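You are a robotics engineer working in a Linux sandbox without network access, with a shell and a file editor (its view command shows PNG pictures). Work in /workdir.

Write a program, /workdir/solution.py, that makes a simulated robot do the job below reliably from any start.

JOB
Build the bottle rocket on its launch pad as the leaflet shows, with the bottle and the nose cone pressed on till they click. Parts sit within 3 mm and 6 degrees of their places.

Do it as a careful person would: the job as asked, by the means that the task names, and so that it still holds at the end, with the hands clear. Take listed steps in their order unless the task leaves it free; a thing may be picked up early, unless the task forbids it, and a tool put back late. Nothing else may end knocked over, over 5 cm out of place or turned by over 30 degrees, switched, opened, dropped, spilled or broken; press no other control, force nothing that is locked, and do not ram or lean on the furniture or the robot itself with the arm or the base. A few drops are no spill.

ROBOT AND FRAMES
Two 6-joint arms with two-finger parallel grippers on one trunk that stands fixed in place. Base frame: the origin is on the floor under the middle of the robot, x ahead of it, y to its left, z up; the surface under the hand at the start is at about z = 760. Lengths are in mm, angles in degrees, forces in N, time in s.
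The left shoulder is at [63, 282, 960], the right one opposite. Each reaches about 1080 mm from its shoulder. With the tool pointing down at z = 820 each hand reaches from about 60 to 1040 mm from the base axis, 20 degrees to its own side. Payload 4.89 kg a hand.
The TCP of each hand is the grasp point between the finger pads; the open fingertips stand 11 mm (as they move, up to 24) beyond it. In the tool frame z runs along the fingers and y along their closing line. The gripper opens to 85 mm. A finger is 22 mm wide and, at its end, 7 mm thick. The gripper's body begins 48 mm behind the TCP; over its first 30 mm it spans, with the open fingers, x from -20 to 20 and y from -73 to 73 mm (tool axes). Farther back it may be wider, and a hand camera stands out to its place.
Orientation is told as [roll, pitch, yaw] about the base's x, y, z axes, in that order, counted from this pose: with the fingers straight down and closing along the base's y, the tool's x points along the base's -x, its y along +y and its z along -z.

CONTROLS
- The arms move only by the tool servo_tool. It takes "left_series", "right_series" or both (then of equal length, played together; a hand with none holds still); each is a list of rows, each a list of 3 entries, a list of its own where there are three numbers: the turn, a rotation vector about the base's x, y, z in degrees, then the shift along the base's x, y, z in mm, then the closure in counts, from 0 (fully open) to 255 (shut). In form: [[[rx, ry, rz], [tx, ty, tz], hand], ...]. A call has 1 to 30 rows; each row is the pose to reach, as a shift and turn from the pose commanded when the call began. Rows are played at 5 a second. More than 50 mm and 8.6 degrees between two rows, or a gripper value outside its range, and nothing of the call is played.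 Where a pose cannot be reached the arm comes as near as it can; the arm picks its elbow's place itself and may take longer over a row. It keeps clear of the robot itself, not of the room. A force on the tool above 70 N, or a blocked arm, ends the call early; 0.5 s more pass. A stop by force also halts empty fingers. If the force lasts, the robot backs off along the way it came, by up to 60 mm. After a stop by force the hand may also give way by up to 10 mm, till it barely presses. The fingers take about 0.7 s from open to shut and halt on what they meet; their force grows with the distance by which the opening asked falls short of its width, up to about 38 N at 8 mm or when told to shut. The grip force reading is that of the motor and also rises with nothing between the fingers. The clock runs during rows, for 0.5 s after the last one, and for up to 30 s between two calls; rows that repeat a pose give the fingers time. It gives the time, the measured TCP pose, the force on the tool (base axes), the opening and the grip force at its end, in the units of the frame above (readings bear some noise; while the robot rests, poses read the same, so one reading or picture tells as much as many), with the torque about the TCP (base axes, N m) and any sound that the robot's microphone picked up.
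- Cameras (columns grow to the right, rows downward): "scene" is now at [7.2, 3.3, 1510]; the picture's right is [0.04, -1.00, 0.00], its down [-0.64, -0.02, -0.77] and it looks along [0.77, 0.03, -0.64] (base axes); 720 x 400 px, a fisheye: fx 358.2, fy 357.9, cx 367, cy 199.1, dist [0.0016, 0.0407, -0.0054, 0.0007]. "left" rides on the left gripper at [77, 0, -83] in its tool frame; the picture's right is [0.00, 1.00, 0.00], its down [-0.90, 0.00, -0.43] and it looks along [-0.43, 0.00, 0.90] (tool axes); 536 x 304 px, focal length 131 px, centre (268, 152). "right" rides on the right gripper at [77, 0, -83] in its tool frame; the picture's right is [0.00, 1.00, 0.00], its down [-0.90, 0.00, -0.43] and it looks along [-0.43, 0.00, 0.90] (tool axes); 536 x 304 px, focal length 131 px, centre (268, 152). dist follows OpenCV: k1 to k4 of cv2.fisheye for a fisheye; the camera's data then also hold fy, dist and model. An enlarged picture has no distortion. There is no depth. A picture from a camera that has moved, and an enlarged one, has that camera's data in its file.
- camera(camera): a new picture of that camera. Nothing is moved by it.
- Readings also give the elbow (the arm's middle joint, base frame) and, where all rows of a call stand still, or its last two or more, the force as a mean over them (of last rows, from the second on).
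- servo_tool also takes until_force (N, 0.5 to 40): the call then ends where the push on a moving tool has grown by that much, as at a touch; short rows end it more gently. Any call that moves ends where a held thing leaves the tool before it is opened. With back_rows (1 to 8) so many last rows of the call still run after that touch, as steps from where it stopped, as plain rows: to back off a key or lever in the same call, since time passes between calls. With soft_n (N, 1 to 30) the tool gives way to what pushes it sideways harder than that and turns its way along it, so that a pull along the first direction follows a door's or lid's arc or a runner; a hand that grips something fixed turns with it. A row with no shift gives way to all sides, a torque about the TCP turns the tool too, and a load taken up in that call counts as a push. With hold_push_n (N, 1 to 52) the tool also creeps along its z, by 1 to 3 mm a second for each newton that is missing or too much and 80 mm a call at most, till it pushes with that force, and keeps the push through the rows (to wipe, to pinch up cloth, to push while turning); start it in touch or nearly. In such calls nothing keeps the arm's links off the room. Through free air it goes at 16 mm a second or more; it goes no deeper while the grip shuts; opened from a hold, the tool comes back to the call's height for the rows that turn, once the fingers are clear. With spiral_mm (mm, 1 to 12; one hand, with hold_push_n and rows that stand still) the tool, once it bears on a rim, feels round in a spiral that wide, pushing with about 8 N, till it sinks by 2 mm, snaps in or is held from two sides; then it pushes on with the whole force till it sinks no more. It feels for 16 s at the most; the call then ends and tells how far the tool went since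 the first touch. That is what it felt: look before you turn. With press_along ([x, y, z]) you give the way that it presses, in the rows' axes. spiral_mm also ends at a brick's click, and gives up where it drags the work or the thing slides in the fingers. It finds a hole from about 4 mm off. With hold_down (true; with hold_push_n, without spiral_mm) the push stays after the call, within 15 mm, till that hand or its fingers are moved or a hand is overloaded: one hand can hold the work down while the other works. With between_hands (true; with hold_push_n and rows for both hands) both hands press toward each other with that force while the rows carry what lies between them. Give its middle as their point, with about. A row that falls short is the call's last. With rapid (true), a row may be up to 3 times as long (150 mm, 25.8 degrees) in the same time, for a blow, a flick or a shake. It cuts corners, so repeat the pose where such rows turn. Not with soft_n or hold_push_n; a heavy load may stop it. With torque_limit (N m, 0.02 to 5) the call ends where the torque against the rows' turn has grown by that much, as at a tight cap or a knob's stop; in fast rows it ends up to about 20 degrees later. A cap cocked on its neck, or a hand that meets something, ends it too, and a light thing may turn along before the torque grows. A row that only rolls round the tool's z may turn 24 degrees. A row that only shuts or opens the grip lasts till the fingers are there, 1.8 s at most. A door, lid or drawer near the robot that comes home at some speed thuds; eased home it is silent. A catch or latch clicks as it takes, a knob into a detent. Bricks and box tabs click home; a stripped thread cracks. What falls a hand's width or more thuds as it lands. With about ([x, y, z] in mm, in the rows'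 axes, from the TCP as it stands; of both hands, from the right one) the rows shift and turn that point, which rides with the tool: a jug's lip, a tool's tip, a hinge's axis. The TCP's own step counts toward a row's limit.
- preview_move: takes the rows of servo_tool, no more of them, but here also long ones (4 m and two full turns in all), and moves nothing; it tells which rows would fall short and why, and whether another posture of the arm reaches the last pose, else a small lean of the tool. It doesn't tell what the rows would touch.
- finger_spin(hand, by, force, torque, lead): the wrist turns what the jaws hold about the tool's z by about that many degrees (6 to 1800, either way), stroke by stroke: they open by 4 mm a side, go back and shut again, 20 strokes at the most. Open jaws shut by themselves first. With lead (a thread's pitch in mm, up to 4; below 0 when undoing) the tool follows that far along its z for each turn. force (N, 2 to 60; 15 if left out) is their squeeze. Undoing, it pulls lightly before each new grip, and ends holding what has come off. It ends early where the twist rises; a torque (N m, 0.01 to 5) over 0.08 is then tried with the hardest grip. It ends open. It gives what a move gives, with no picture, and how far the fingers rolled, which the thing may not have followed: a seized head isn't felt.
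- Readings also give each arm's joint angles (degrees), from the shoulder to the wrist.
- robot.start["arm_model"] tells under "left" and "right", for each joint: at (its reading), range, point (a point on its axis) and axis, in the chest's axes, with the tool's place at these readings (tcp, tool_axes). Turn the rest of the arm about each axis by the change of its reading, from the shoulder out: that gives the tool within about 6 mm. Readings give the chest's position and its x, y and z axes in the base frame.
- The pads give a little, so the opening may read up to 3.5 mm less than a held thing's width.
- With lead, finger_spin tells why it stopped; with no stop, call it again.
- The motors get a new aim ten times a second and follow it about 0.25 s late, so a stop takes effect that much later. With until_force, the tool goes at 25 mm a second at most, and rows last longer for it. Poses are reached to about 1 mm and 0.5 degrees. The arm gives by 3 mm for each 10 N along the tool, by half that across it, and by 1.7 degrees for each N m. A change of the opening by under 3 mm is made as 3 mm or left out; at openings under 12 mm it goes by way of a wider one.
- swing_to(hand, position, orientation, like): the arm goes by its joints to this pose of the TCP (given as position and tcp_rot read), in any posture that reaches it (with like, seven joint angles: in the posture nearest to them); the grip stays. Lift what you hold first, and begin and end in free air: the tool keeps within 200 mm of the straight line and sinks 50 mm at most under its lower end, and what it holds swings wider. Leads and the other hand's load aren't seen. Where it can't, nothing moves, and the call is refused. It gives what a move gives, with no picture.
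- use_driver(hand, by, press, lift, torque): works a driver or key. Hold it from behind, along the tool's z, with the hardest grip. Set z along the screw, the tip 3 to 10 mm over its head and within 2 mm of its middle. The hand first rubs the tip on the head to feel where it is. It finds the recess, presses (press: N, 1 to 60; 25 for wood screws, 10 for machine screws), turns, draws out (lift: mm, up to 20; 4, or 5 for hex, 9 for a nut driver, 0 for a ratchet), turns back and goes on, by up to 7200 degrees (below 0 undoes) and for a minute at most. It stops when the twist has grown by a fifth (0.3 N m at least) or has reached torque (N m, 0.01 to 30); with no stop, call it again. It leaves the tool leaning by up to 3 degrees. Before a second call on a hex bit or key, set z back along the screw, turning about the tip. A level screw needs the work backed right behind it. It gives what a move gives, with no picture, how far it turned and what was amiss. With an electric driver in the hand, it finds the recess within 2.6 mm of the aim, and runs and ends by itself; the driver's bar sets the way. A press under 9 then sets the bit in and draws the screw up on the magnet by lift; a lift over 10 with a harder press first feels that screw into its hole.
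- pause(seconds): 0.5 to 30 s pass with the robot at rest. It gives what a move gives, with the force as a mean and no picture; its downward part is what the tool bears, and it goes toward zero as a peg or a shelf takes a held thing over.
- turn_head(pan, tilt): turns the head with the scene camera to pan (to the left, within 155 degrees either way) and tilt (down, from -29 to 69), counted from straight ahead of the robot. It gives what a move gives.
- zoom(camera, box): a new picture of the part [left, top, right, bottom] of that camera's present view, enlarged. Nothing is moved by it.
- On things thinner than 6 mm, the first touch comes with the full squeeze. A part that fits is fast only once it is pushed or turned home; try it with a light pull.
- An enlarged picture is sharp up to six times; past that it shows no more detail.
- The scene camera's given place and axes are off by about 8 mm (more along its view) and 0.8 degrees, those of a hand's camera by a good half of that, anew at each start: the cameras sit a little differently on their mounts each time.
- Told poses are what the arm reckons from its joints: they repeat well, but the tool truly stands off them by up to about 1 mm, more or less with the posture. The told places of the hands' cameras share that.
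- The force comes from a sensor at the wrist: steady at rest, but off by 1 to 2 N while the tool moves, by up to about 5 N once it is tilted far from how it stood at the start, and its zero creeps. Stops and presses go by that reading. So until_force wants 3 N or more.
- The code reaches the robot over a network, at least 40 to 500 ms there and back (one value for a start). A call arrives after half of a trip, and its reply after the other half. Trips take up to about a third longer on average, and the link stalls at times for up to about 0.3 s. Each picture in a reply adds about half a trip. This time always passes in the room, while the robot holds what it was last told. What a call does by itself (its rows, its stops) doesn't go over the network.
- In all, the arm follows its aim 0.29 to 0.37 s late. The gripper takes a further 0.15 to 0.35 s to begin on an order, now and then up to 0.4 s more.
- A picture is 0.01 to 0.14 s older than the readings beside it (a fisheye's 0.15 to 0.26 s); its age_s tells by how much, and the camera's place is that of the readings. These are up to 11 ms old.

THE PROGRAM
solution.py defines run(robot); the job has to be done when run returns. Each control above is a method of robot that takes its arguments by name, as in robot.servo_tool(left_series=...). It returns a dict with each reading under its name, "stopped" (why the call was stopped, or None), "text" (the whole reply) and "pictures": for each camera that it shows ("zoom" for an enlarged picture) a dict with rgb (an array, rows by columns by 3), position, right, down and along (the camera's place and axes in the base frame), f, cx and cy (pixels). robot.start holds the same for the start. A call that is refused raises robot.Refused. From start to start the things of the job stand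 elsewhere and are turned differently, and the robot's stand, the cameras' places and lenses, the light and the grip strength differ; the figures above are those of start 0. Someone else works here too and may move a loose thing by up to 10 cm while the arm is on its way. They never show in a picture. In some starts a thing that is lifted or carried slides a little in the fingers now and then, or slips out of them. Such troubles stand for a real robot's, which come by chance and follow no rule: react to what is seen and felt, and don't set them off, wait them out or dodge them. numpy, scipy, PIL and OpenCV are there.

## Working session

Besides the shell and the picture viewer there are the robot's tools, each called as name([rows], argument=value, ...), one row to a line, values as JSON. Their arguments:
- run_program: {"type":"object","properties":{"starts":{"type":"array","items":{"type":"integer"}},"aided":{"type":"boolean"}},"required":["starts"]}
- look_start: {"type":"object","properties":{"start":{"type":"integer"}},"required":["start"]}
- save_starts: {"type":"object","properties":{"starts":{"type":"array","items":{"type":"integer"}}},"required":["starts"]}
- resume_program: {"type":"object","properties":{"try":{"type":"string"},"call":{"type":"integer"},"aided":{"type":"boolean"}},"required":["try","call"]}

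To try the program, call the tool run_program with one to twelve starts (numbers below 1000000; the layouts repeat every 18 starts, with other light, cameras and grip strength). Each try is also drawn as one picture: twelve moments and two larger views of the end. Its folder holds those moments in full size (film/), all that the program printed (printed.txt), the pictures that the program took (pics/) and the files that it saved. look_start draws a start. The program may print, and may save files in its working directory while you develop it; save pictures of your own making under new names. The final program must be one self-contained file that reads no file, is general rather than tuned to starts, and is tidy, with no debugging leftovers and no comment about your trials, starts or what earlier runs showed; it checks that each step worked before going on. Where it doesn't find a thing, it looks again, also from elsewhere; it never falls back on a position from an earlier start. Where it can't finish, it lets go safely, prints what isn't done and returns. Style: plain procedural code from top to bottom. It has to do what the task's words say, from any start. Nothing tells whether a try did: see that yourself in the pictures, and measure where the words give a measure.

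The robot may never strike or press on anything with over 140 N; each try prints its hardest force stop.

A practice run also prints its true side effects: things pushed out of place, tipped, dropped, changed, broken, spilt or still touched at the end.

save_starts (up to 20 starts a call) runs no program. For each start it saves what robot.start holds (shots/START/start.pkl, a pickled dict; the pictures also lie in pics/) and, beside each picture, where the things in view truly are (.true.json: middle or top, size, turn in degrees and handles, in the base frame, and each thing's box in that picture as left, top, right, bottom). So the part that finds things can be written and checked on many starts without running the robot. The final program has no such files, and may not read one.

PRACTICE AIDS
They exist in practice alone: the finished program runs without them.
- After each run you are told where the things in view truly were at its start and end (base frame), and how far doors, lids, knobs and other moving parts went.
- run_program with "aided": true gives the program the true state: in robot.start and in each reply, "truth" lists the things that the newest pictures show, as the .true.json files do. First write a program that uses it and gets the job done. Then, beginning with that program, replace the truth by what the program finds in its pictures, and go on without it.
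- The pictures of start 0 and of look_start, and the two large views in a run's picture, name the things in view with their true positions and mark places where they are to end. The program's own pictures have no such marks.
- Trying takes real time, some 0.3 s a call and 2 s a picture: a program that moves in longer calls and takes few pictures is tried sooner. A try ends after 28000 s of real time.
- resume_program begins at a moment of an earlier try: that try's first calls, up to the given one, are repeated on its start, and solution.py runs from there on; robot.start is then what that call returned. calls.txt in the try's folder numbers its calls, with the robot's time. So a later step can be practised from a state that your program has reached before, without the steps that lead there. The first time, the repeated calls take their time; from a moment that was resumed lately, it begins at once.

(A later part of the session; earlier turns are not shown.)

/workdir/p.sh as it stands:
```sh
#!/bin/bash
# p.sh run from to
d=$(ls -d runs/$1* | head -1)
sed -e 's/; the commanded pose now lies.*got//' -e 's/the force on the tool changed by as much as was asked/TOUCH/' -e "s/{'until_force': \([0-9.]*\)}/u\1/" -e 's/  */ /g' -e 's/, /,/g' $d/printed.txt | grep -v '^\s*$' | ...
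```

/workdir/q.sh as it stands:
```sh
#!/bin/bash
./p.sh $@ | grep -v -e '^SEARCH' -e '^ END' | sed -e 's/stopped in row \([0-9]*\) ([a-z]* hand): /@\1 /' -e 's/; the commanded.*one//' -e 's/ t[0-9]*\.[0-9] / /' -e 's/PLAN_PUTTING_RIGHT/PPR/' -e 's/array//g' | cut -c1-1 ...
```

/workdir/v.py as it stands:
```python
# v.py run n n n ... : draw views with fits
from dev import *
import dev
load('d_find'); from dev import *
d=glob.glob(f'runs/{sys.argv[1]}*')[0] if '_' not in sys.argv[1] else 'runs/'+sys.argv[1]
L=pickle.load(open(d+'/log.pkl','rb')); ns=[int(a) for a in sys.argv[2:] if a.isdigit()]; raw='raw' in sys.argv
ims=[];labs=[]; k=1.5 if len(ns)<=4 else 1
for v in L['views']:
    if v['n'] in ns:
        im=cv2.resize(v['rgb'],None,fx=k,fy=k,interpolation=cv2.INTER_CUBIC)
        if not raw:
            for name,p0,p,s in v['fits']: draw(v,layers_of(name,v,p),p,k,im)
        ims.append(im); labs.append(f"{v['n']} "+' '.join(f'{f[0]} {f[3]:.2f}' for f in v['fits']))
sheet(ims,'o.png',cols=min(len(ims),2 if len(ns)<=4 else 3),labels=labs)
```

run_program(starts=[17,13,14], aided=true)

```text
start 17: the program ran to its end; ended at 164 s after 99 calls; force stops 0; side effects: rocket collar is still touched; picture: runs/021_start17/film.png
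truly, at the start (base frame, mm): launch pad middle [854.0, 35.0, 802.0], turned -107.0 degrees; fin collar middle [818.0, 284.0, 791.0], turned -164.0 degrees; rocket fin middle [898.0, 324.0, 800.0], turned 4.0 degrees; rocket fin middle [901.0, 284.0, 800.0], turned 4.0 degrees; rocket fin middle [903.0, 244.0, 800.0], turned 4.0 degrees; rocket fin middle [906.0, 204.0, 800.0], turned 4.0 degrees; rocket bottle middle [857.0, -222.0, 795.0], turned 81.0 degrees; nose cone middle [820.0, -122.0, 805.0], turned -86.0 degrees; glue gun switch middle [865.0, -366.0, 846.0], turned to -12.0 degrees (shut -12.0, open 12.0); short bottle sleeve middle [825.0, 455.0, 804.0], turned -90.0 degrees; hot glue stick middle [865.0, -436.0, 865.0], turned 0.0 degrees; rocket first parts board middle [860.0, 262.0, 770.0], turned -86.0 degrees; hot glue gun middle [865.0, -396.0, 815.0], turned 90.0 degrees; glue gun trigger middle [865.0, -405.0, 804.0], slid to -0.0 (shut 0.0, open 10.0); rocket second parts board middle [855.0, -158.0, 772.0], turned -86.0 degrees; tall bottle sleeve middle [825.0, 585.0, 817.0], turned -90.0 degrees
truly, at the end (base frame, mm): launch pad middle [854.0, 35.0, 802.0], turned -107.0 degrees; fin collar middle [822.0, 282.0, 852.0], turned 108.0 degrees; rocket fin middle [898.0, 324.0, 800.0], turned 4.0 degrees; rocket fin middle [901.0, 284.0, 800.0], turned 4.0 degrees; rocket fin middle [903.0, 244.0, 800.0], turned 4.0 degrees; rocket fin middle [906.0, 204.0, 800.0], turned 4.0 degrees; rocket bottle middle [857.0, -222.0, 795.0], turned 81.0 degrees; nose cone middle [820.0, -122.0, 805.0], turned -86.0 degrees; rocket first parts board middle [860.0, 262.0, 770.0], turned -86.0 degrees; short bottle sleeve middle [825.0, 455.0,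 804.0], turned -90.0 degrees; plain bank tube middle [955.0, 460.0, 810.0], turned -90.0 degrees; tall bottle sleeve middle [825.0, 585.0, 817.0], turned -90.0 degrees; paper rose middle [1085.0, 465.0, 770.0], turned 120.0 degrees; slotted card lid middle [955.0, 590.0, 767.0], turned -90.0 degrees; leaflet middle [1070.0, 10.0, 893.0], turned -90.0 degrees; marker cap middle [1174.0, 266.0, 767.0], turned -178.0 degrees
truly, parts that move: glue gun switch turns from -12 (shut) to 12 (open) degrees: -12 at the start, -12 to -12 on the way, -12 at the end; glue gun trigger slides from 0 (shut) to 10 (open) mm: -0 at the start, -0 to -0 on the way, -0 at the end
 n5 {'until_force': 6} p[815.4, 279.7, 840.4] r[0.0, -12.1, 18.2] F[-0.1, 0.2, 0.1] w77.2/0  
    see#92 collar [823.1 282.1 769.1  18.2   0. ] moved[ 0.5 -0.2  0.1] share 0.83 err[0.1 0.1 0.6 0.2] tilt0
  #93 t153.7 l n2  p[816.3, 279.8, 838.3] r[0.0, -12.1, 18.2] F[0.0, -0.4, 0.2] w77.2/0  
  #94 t156.1 l n8 {'until_force': 5} p[823.3, 281.6, 804.9] r[0.0, -12.1, 18.2] F[-0.5, -0.1, 0.0] w77.2/0  
    see#95 collar [823.1 281.9 769.2  18.    0. ] moved[-0.1 -0.1  0.1] share 0.70 err[ 0.1 -0.1  0.7 -0. ] tilt0
  #96 t157.6 l n2 {'until_force': 5} p[823.5, 282.6, 804.8] r[0.1, -11.6, 17.7] F[-0.4, 0.4, -0.3] w77.2/0  
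  #97 t160.1 l n5  p[823.5, 282.6, 804.7] r[0.1, -11.6, 17.7] F[-0.7, 0.0, -0.2] w59.2/28  
  #98 t162.1 l n6  p[823.4, 282.8, 830.4] r[0.1, -11.6, 17.7] F[0.4, 0.4, -1.0] w59.2/28  
  #99 t163.7 l n4  p[822.8, 282.8, 865.2] r[0.1, -11.6, 17.7] F[-0.5, -0.4, -0.6] w59.2/28  
TAKE left collar 58.7 -> True
                                                                                                                                                                                                                                                                                                                                                                                                                                                                                                                                                                                                                                                                                                                                                                                                                                                                                                                                                                                                                                                                                                                                                                                                                                                                                                                                                                                                                                                                                                                                                            END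 ['pad'] 99 [ok1#27] [ok1#45] thud#47 [ok1#63] [ok1#81] [ok1#99]

start 13: the program ran to its end; ended at 184 s after 93 calls; force stops 0; side effects: none; picture: runs/021_start13/film.png
truly, at the start (base frame, mm): launch pad middle [757.0, -19.0, 802.0], turned -101.0 degrees; fin collar middle [717.0, 205.0, 791.0], turned -90.0 degrees; rocket fin middle [802.0, 265.0, 800.0], turned 0.0 degrees; rocket fin middle [802.0, 225.0, 800.0], turned 0.0 degrees; rocket fin middle [802.0, 185.0, 800.0], turned 0.0 degrees; rocket fin middle [802.0, 145.0, 800.0], turned 0.0 degrees; rocket bottle middle [835.0, -206.0, 794.0], turned 32.0 degrees; nose cone middle [728.0, -167.0, 805.0], turned -90.0 degrees; short bottle sleeve middle [725.0, 405.0, 804.0], turned -90.0 degrees; rocket second parts board middle [760.0, -205.0, 772.0], turned -90.0 degrees; rocket first parts board middle [760.0, 205.0, 770.0], turned -90.0 degrees; glue gun switch middle [765.0, -416.0, 846.0], turned to -12.0 degrees (shut -12.0, open 12.0); tall bottle sleeve middle [725.0, 535.0, 817.0], turned -90.0 degrees; plain bank tube middle [855.0, 410.0, 810.0], turned -90.0 degrees; hot glue stick middle [765.0, -486.0, 865.0], turned 0.0 degrees; hot glue gun middle [765.0, -446.0, 815.0], turned 90.0 degrees
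truly, at the end (base frame, mm): launch pad middle [757.0, -19.0, 802.0], turned -101.0 degrees; fin collar middle [721.0, 92.0, 787.0], turned -128.0 degrees; rocket fin middle [802.0, 265.0, 800.0], turned 0.0 degrees; rocket fin middle [802.0, 225.0, 800.0], turned 0.0 degrees; rocket fin middle [802.0, 185.0, 800.0], turned 0.0 degrees; rocket fin middle [802.0, 145.0, 800.0], turned 0.0 degrees; rocket bottle middle [835.0, -206.0, 794.0], turned 32.0 degrees; nose cone middle [728.0, -167.0, 805.0], turned -90.0 degrees; rocket first parts board middle [760.0, 205.0, 770.0], turned -90.0 degrees; leaflet middle [970.0, -40.0, 893.0], turned -90.0 degrees; glue gun switch middle [765.0, -416.0, 846.0], turned to -12.0 degrees (shut -12.0, open 12.0); rocket second parts board middle [760.0, -205.0, 772.0], turned -90.0 degrees; short bottle sleeve middle [725.0, 405.0, 804.0], turned -90.0 degrees; hot glue gun middle [765.0, -446.0, 815.0], turned 90.0 degrees; glue gun trigger middle [765.0, -455.0, 804.0], slid to -0.0 (shut 0.0, open 10.0); plain bank tube middle [855.0, 410.0, 810.0], turned -90.0 degrees
truly, parts that move: glue gun switch turns from -12 (shut) to 12 (open) degrees: -12 at the start, -12 to -12 on the way, -12 at the end; glue gun trigger slides from 0 (shut) to 10 (open) mm: -0 at the start, -0 to -0 on the way, -0 at the end
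0  
TAKE left collar 58.7 -> False
  #85 t168.4 l n5  p[685.2, 46.0, 875.4] r[0.0, -34.0, 49.7] F[-1.3, 1.7, 1.5] w85.2/0  
  #86 t171.3 l n9  p[740.0, 125.6, 1038.3] r[0.3, -14.9, -0.4] F[-1.1, 0.6, -0.5] w85.2/0  
    rec#88 collar [720.2  87.2 760.  -40.3   0. ] err[-0.8 -4.8 -4.5 -2.3] tilt11
SEARCH left collar -> None
PLAN_STEP left collar -> (array([ 0.,  0., 36.]), 0)
  #89 t175.4 l n5  p[739.9, 125.5, 1038.2] r[0.3, -14.9, -0.4] F[-1.2, 0.5, -0.3] w77.2/0  
  #90 t178.1 l n8  p[720.1, 87.6, 866.4] r[0.1, -0.2, -40.2] F[-0.1, 0.4, 0.2] w77.2/0  
  #91 t180.6 l n5 {'until_force': 6} p[720.0, 87.2, 832.1] r[-0.2, 0.2, -40.1] F[-0.6, 0.5, 0.2] w77.2/0  
    see#92 collar [724.6  86.5 760.  -44.8   0. ] moved[ 4.4 -0.7  0. ] share 0.34 err[ 3.6 -5.5 -4.5 -6.8] tilt11
  #93 t183.6 l n7  p[720.4, 87.3, 892.0] r[-0.2, 0.2, -40.1] F[-0.2, 0.3, -0.5] w77.2/0  
TAKE left collar 58.7 -> False
                                                                                                                                                                                                                                                                                                                                                                                                                                                                                                                                                                                                                                                                                                                                                                                                                                                                                                                                                                                                                                                                                                                                                                                                                                                                                                                                                                                                                                                                                                                                                          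  END ['pad'] 93 [ok1#27] take!#39 take!#48 take!#57 take!#66 take!#75 take!#84 take!#93 [FAIL7#93]

start 14: the program ran to its end; ended at 620 s after 315 calls; force stops 0; side effects: rocket collar is still touched; picture: runs/021_start14/film.png
truly, at the start (base frame, mm): launch pad middle [772.0, -51.0, 802.0], turned -83.0 degrees; fin collar middle [762.0, 131.0, 791.0], turned 31.0 degrees; rocket fin middle [858.0, 196.0, 800.0], turned -10.0 degrees; rocket fin middle [851.0, 156.0, 800.0], turned -10.0 degrees; rocket fin middle [844.0, 117.0, 800.0], turned -10.0 degrees; rocket fin middle [837.0, 77.0, 800.0], turned -10.0 degrees; rocket bottle middle [859.0, -248.0, 794.0], turned -124.0 degrees; nose cone middle [775.0, -246.0, 805.0], turned -85.0 degrees; short bottle sleeve middle [775.0, 355.0, 804.0], turned -90.0 degrees; rocket first parts board middle [806.0, 144.0, 770.0], turned -100.0 degrees
truly, at the end (base frame, mm): launch pad middle [772.0, -51.0, 802.0], turned -83.0 degrees; fin collar middle [656.0, 230.0, 842.0], turned -90.0 degrees; rocket fin middle [858.0, 196.0, 800.0], turned -10.0 degrees; rocket fin middle [851.0, 156.0, 800.0], turned -10.0 degrees; rocket fin middle [844.0, 117.0, 800.0], turned -10.0 degrees; rocket fin middle [837.0, 78.0, 800.0], turned -10.0 degrees; rocket bottle middle [859.0, -248.0, 794.0], turned -124.0 degrees; nose cone middle [775.0, -246.0, 805.0], turned -85.0 degrees; short bottle sleeve middle [775.0, 355.0, 804.0], turned -90.0 degrees; rocket first parts board middle [806.0, 144.0, 770.0], turned -100.0 degrees; tall bottle sleeve middle [775.0, 485.0, 817.0], turned -90.0 degrees; plain bank tube middle [905.0, 360.0, 810.0], turned -90.0 degrees; glue gun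 switch middle [815.0, -466.0, 846.0], turned to -12.0 degrees (shut -12.0, open 12.0); slotted card lid middle [905.0, 490.0, 767.0], turned -90.0 degrees; rocket second parts board middle [810.0, -281.0, 772.0], turned -85.0 degrees; hot glue stick middle [815.0, -536.0, 865.0], turned 0.0 degrees
truly, parts that move: glue gun switch turns from -12 (shut) to 12 (open) degrees: -12 at the start, -12 to -12 on the way, -12 at the end; glue gun trigger slides from 0 (shut) to 10 (open) mm: -0 at the start, -0 to -0 on the way, -0 at the end
 230.2, 832.2] r[0.3, -0.3, 0.5] F[-1.1, 0.2, 0.1] w76.8/0  
    see#308 collar [657.8 229.7 759.9   0.1   0. ] moved[-1.7 -0.2 -0.1] share 0.91 err[ 0.8 -0.3  0.4  0.1] tilt0
  #309 t610.5 l n2  p[657.9, 229.8, 830.1] r[-0.3, 0.4, 0.0] F[-0.9, 0.5, -0.2] w76.8/0  
  #310 t612.8 l n8 {'until_force': 5} p[657.2, 229.7, 796.3] r[0.1, -0.1, 0.0] F[-1.1, 1.0, -0.5] w76.8/0  
    see#311 collar [657.6 229.6 759.9  -0.    0. ] moved[-0.2 -0.2  0. ] share 0.66 err[ 0.6 -0.4  0.4 -0. ] tilt0
  #312 t614.1 l n2 {'until_force': 5} p[658.5, 229.6, 795.3] r[0.1, -0.1, 0.0] F[-0.9, 0.9, -0.4] w76.8/0  
  #313 t616.4 l n5  p[658.5, 229.6, 795.3] r[0.1, -0.1, 0.0] F[-1.1, 0.9, -0.3] w58.8/35  
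  #314 t618.3 l n6  p[658.1, 229.4, 820.3] r[0.1, -0.1, 0.0] F[-0.5, 0.8, -1.3] w58.8/36  
  #315 t619.8 l n4  p[658.2, 229.8, 855.1] r[0.1, -0.1, 0.0] F[-1.0, 0.4, -1.0] w58.8/35  
TAKE left collar 58.7 -> True
                                                                                                                                                                                                                                                                                                                                                                                                                                                                                                                                                                                                                                                                                                                                                                                                                                                                                                                                                                                                                                                                                                                                                                                                                                                                                                                                                                                                                                                                                                                                                            END ['pad'] 315 [ok1#28] [ok1#46] [ok1#64] [ok1#82] thud#84 take!#124 take!#168 take!#203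 [ok5#315]
```

```bash
cd /workdir && ./q.sh 021_start14 84 300 | grep -v -e 'w85' -e 'n2 p' -e 'w7[0-9].*/0 $' | head -90; python v.py 021_start13 32 34 38 raw; mv o.png o1.png; python v.py 021_start14 87 88 90 92
```

```text
 #84 l n5 p[774.1,9.0,911.7] r[1.1,10.7,-68.3] F[-0.4,-0.4,0.0] w70.4/0 {'heard': 'thud'}
DROPPED 3 0.6339125900603851
 rec#89 collar
 rec#89 collar
 rec#90 collar
 rec#89 collar
 fallen: none
 fallen: none
 rec#108 collar
 rec#108 collar
 rec#109 collar
 rec#109 collar
 rec#110 collar
 fallen: none
 rest [0.55,0.66,0.42]
 fallen#116 collar [734.5 9.6 786.4 22.6 90.2] ny-0.71 share 0.53 err[-0.2 0.3 -0.7 0.6] tilt90
PLAN_STEP left collar -> None
PPR left collar -> (([-4.9,-4.9,29.8]),([ 0.5,0.5,-0.6]),52.6)
 see#123 collar [735.2 9.3 786.9 22.1 90.7] moved[ 0.7 -0.3 0.4] share 0.54 err[ 0.5 0.1 -0.4 0.1] tilt90
TAKE left collar 52.6 -> False
 rec#128 collar
 rec#128 collar
 rec#129 collar
 rec#128 collar
 fallen: none
 fallen: none
 fallen: none
 rec#149 collar
 rec#149 collar
 rec#150 collar
 rec#150 collar
 rec#151 collar
 fallen: none
 rest [0.55,0.66,0.43]
 fallen#157 collar [734.2 9.4 786.5 22.6 90.2] ny-0.71 share 0.49 err[-0.5 0.2 -0.6 0.6] tilt90
PLAN_STEP left collar -> None
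PPR left collar -> (([-3.7,-3.7,31.4]),([ 0.4,0.4,-0.8]),52.6)
 see#164 collar [734.8 9.8 785.8 23. 89.5] moved[ 0.6 0.4 -0.7] share 0.58 err[ 0.2 0.6 -1. 1. ] tilt90
 see#167 collar [734.9 9.7 785.8 23. 89.3] moved[ 0.1 -0.1 -0. ] share 0.54 err[ 0.4 0.5 -0.9 1. ] tilt90
TAKE left collar 52.6 -> False
 rec#172 collar
 rec#172 collar
 rec#173 collar
 rec#172 collar
 fallen: none
 rec#187 collar
 rec#187 collar
 rec#188 collar
 rec#189 collar
 rec#188 collar
 fallen: none
 rest [0.56,0.66,0.43]
 fallen#195 collar [734.4 9.3 786.6 22.9 90.2] ny-0.70 share 0.48 err[-0.3 0.1 -0.5 0.9] tilt90
PLAN_STEP left collar -> None
PPR left collar -> (([ 4.9,-4.9,29.8]),([-0.5,0.5,-0.6]),52.6)
 see#202 collar [735.3 9.5 787.1 23.5 90.7] moved[0.9 0.2 0.5] share 0.54 err[ 0.6 0.3 -0.2 1.5] tilt90
TAKE left collar 52.6 -> False
 rec#207 collar
 rec#207 collar
 rec#208 collar
 rec#207 collar
 fallen: none
 fallen: none
 fallen: none
 rec#228 collar
 rec#228 collar
 rec#229 collar
 rec#229 collar
 rec#230 collar
 fallen: none
 rest [0.57,0.68,0.43]
 fallen#236 collar [734.4 9.5 786.6 23.1 90.1] ny-0.70 share 0.54 err[-0.4 0.3 -0.4 1.1] tilt90
PLAN_STEP left collar -> None
PPR left collar -> (([ 3.7,-3.7,31.4]),([-0.4,0.4,-0.8]),52.6)
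 see#243 collar [734.7 10.2 785.9 22.3 89.5] moved[ 0.4 0.6 -0.8] share 0.59 err[ 0. 0.9 -0.9 0.3] tilt90
 see#246 collar [735.1 9.7 785.9 21.4 89.2] moved[ 0.3 -0.5 -0. ] share 0.56 err[ 0.6 0.5 -0.8 -0.6] tilt90
 #248 l n5 p[723.5,37.9,791.3] r[-0.6,54.4,112.0] F[0.1,1.1,-0.5] w52.4/33 
 #249 l n6 p[722.3,38.2,816.0] r[-0.6,54.4,112.0] F[0.4,0.8,-2.3] w52.4/33 
 #250 l n4 p[722.6,38.1,850.7] r[-0.6,54.3,112.0] F[0.2,1.0,-2.0] w52.4/32 
TAKE left collar 52.6 -> True
 #251 l n16 p[660.4,226.8,842.1] r[0.0,-35.1,135.3] F[-1.2,0.4,0.2] w52.4/33 
 held#252 collar [656.5 230.8 811.1 0.4 0.6] moved[-0.2 0.4 0.3] share 0.54 err[ 0.7 0.7 -0.4 0.4] tilt1
 #253 l n10 u4 p[660.7,226.1,798.8] r[0.1,-34.5,134.8] F[-1.4,0.5,0.0] w52.4/33 
 #254 l n19 u3 p[660.7,226.2,791.3] r[0.1,-34.5,134.8] F[-1.4,-0.1,0.9] w52.4/32 @14 TOUCH 
PUT_DOWN left -> None
 #257 l n5 p[688.2,198.6,848.8] r[0.1,-34.5,134.8] F[-1.3,0.3,-0.4] w84.8/0 
 #258 l n21 p[798.2,71.7,1037.7] r[0.1,-14.7,-0.2] F[-0.8,0.8,-1.6] w84.8/0 
 rec#260 collar
 rec#260 collar
 rec#261 collar
```

```bash
cd /workdir && ls && wc -l src/* && cat mk.sh x.sh && cat src/a_head* src/b_models*
```

```text
__pycache__
ba.py
body.py
dev.py
ed.py
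joint.pkl
lg.py
lib0.py
meas.py
mk.sh
mont.py
o.png
o1.png
p.sh
pics
q.sh
runs
shots
show_truth.py
solution.py
src
src_v1
start0
t1.py
t10.py
t11.py
t12.py
t13.py
t2.py
t3.py
t4.py
t5.py
t6.py
t7.py
t8.py
t9.py
tail.py
v.py
x.sh
x1.py
xb.pkl
   73 src/a_head.py
   84 src/b_models.py
  159 src/c_vision.py
  332 src/d_find.py
  179 src/e_arms.py
  164 src/f_look.py
  145 src/g_plan.py
  120 src/h_handle.py
  200 src/i_build.py
 1456 total
#!/bin/bash
cd /workdir
cat src/*.py > solution.py
if [ "$1" = final ]; then sed -i '/# DEV$/d' solution.py; fi
if [ "$1" != final ]; then echo "_TRACE=['take','set_in','search','get_bearings','calibrate','line_up','slide_on','seat','watch_place','put_down','find_pad','press_down']" >> solution.py; cat tail.py >> solution.py; fi
python -m py_compile solution.py && wc -l solution.py
#!/bin/bash
# x.sh file "settings": experiment run() appended
cd /workdir; cat src/*.py $1 > solution.py; echo "$2" >> solution.py; echo "_TRACE=['take','put_down','search']" >> solution.py; cat tail.py >> solution.py; python -m py_compile solution.py
"""Build the bottle rocket: collar, two red fins, two yellow fins, bottle, nose cone.

Lengths are in mm, angles in degrees. A pose is a 4 x 4 matrix. Parts are found by
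fitting the outlines of their models to the pictures of the hand cameras.
"""
import itertools

import cv2
import numpy as np
from scipy.spatial.distance import cdist
from scipy.spatial.transform import Rotation

X, Y, Z = np.eye(3)


# ---------------------------------------------------------------- poses

def shift(x, y=0.0, z=0.0):
    pose = np.eye(4)
    pose[:3, 3] = x if np.ndim(x) else (x, y, z)
    return pose


def turn(axis, angle=1.0):
    pose = np.eye(4)
    pose[:3, :3] = Rotation.from_rotvec(np.asarray(axis, float) * angle, degrees=True).as_matrix()
    return pose


def inv(pose):
    return np.linalg.inv(pose)


def apply(pose, points):
    return np.asarray(points, float) @ pose[:3, :3].T + pose[:3, 3]


def rotvec(pose):
    return Rotation.from_matrix(pose[:3, :3]).as_rotvec(degrees=True)


def norm(v):
    return np.linalg.norm(v, axis=-1)


def heading(v):
    return np.degrees(np.arctan2(v[1], v[0]))


def angle_between(a, b):
    return np.degrees(np.arctan2(norm(np.cross(a, b)), np.dot(a, b)))


def swing(a, b):
    """The least turn that takes the direction a to b."""
    axis = np.cross(a, b)
    return turn(axis / max(norm(axis), 1e-9), angle_between(a, b))


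def raised(pose, height):
    return shift(0, 0, height) @ pose


def best_of(options):
    """The option with the highest merit, which is its first entry; None if none is possible."""
    return max((option for option in options if option[0] > -np.inf), key=lambda option: option[0], default=None)


def pointing(yaw=0.0, lean=0.0):
    """Tool turned by yaw, its fingers leaning from straight down toward that heading."""
    return turn(Z, yaw) @ turn(Y, 180.0 - lean)


# ---------------------------------------------------------------- the parts and the gripper

def box(xs, ys, zs):
    return np.array(list(itertools.product(xs, ys, zs)), float)


def lathe(*profile):
    """A round convex body from pairs of radius and height."""
    a = np.linspace(0, 2 * np.pi, 48, endpoint=False)
    return np.vstack([np.c_[r * np.cos(a), r * np.sin(a), np.full(len(a), z)] for r, z in profile])


def four_times(pieces):
    return [apply(turn(Z, a), piece) for a in (0, 90, 180, 270) for piece in pieces]


def fingertip(opening):
    """How far the finger pads reach beyond the TCP."""
    return 24.6 - 13.5 * (opening / 85.0) ** 2.5


def finger_pieces(opening):
    half, tip, pieces = opening / 2 + 0.1, fingertip(opening), []
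    corner = [(6.2 + 4.75 * np.cos(a), 4.75 - 4.75 * np.sin(a)) for a in np.linspace(0, np.pi / 2, 5)]
    back = ((3, 6.4), (12, 6.4), (13.55, 11.7), (13.55, 36), (3, 36))
    for side in (1, -1):
        pieces.append(np.array([(e * x, side * (half + y), tip - z) for x, z in corner + [(10.95, 36)]
                                for y in (0, 6.6) for e in (1, -1)]))
        pieces.append(np.array([(x, side * (half + y), tip - z) for y, z in back for x in (6.9, -6.9)]))
    return pieces


TABLE, BOARD = 760.0, 769.0
MOUNT = shift(77, 0, -83) @ turn(Y, -25.5) @ turn(Z, 90)

# Each part's frame has its origin at the foot of the part as it stands in the rocket, z up.
DECK = 28.9
PAD = [lathe((62, 0), (62, DECK - 2.7), (59.3, DECK)), lathe((10, DECK), (10, 83), (8, 85))]
PEG_TOP = [lathe((8.1, 85))]
SLOT = [box((19, 29.33), (s * 5.43, s * 7.88), (43.45,)) for s in (1, -1)] \
    + [box((26.95, 29.33), (s * 3.06, s * 7.88), (43.45,)) for s in (1, -1)] \
    + [box((19, 21), (-7.88, 7.88), (43.45,))]
COLLAR_TOP = [lathe((20.6, 45))] + four_times(SLOT)
BORE = [lathe((13.9, 42.6))]
COLLAR = [lathe((20.6, 0), (20.6, 45))] + four_times([box((19, 29.33), (-7.88, 7.88), (0, 43.45))])
# A fin's origin is under the middle of its spine; x points to its tip.
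FIN = [box((-2.4, 2.4), (-4.8, 4.8), (0, 40.4)),
       np.array([(x, y, z) for x, z in ((1.4, 3), (1.9, 40.4), (16, 62), (49.9, 20.1), (49.9, 0))
                 for y in (-2.4, 2.4)])]
CONE = [lathe((28.55, 0), (28.55, 20), (28.1, 30), (26.3, 40), (23.3, 50), (19.5, 58), (15.3, 64),
              (11.1, 68), (7.3, 70.5), (0, 72))]
LABEL_RADIUS, LABEL_ENDS = 26.4, (60.0, 125.0)
LABEL = [lathe(*[(LABEL_RADIUS, z) for z in LABEL_ENDS])]
BOTTLE = [lathe((14, 0), (14, 25)), lathe((14, 25), (LABEL_RADIUS, 52), (LABEL_RADIUS, 147))]
SHAPES = {"pad": PAD, "collar": COLLAR, "fin": FIN, "bottle": BOTTLE, "cone": CONE}

# For keeping clear, everything is a set of balls: rows of x, y, z and radius.
BALLS = {
    "pad": np.array([(0, 0, z, 11) for z in (45, 60, 75)] + [(0, 0, 0, 40)]
                    + [(*p, 17) for p in lathe((47, 14))[::3]]),
    "collar": np.array([(0, 0, 22, 27)] + [(*p, 10) for p in lathe((21, 9), (21, 22), (21, 36))[::12]]),
    "fin": np.array([(x, 0, z, 6) for x, z in ((1, 5), (1, 20), (1, 36), (9, 46), (16, 56), (26, 43),
                                               (36, 30), (45, 18), (45, 5), (23, 5), (18, 28))]),
    "holder": np.array([(x, y, 8, 5) for x in (13, 19, 25, 31, 37) for y in (-3, 3)]),
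    "bottle": np.array([(0, 0, 10, 14), (0, 0, 25, 16), (0, 0, 42, 21)]
                       + [(0, 0, z, 27) for z in (62, 77, 92, 107, 122)] + [(*p, 10) for p in lathe((16, 138))[::6]]),
    "cone": np.array([(0, 0, 10, 30), (0, 0, 26, 29), (0, 0, 40, 26), (0, 0, 54, 18)]),
}


def gripper_balls(opening):
    half, tip = opening / 2, fingertip(opening)
    side = [(x, half + 3, tip - z, 5) for x in (-6.5, 6.5) for z in (5, 14, 24, 34)]
    side += [(0, half + 8, tip - z, 7.5) for z in (13, 23, 33)]
    side += [(0, half + 13, tip - 44, 13), (0, half + 17, tip - 58, 16), (0, half / 2 + 33, -70, 20),
             (0, 20, -70, 21)]
    body = [(0, 0, -105, 42), (0, 0, -150, 45), (0, 0, -195, 48), (79, 0, -92, 27), (55, 0, -115, 18)]
    return np.array(side + [(x, -y, z, r) for x, y, z, r in side] + body)


def balls_at(pose, balls):
    return np.c_[apply(pose, balls[:, :3]), balls[:, 3]]
```

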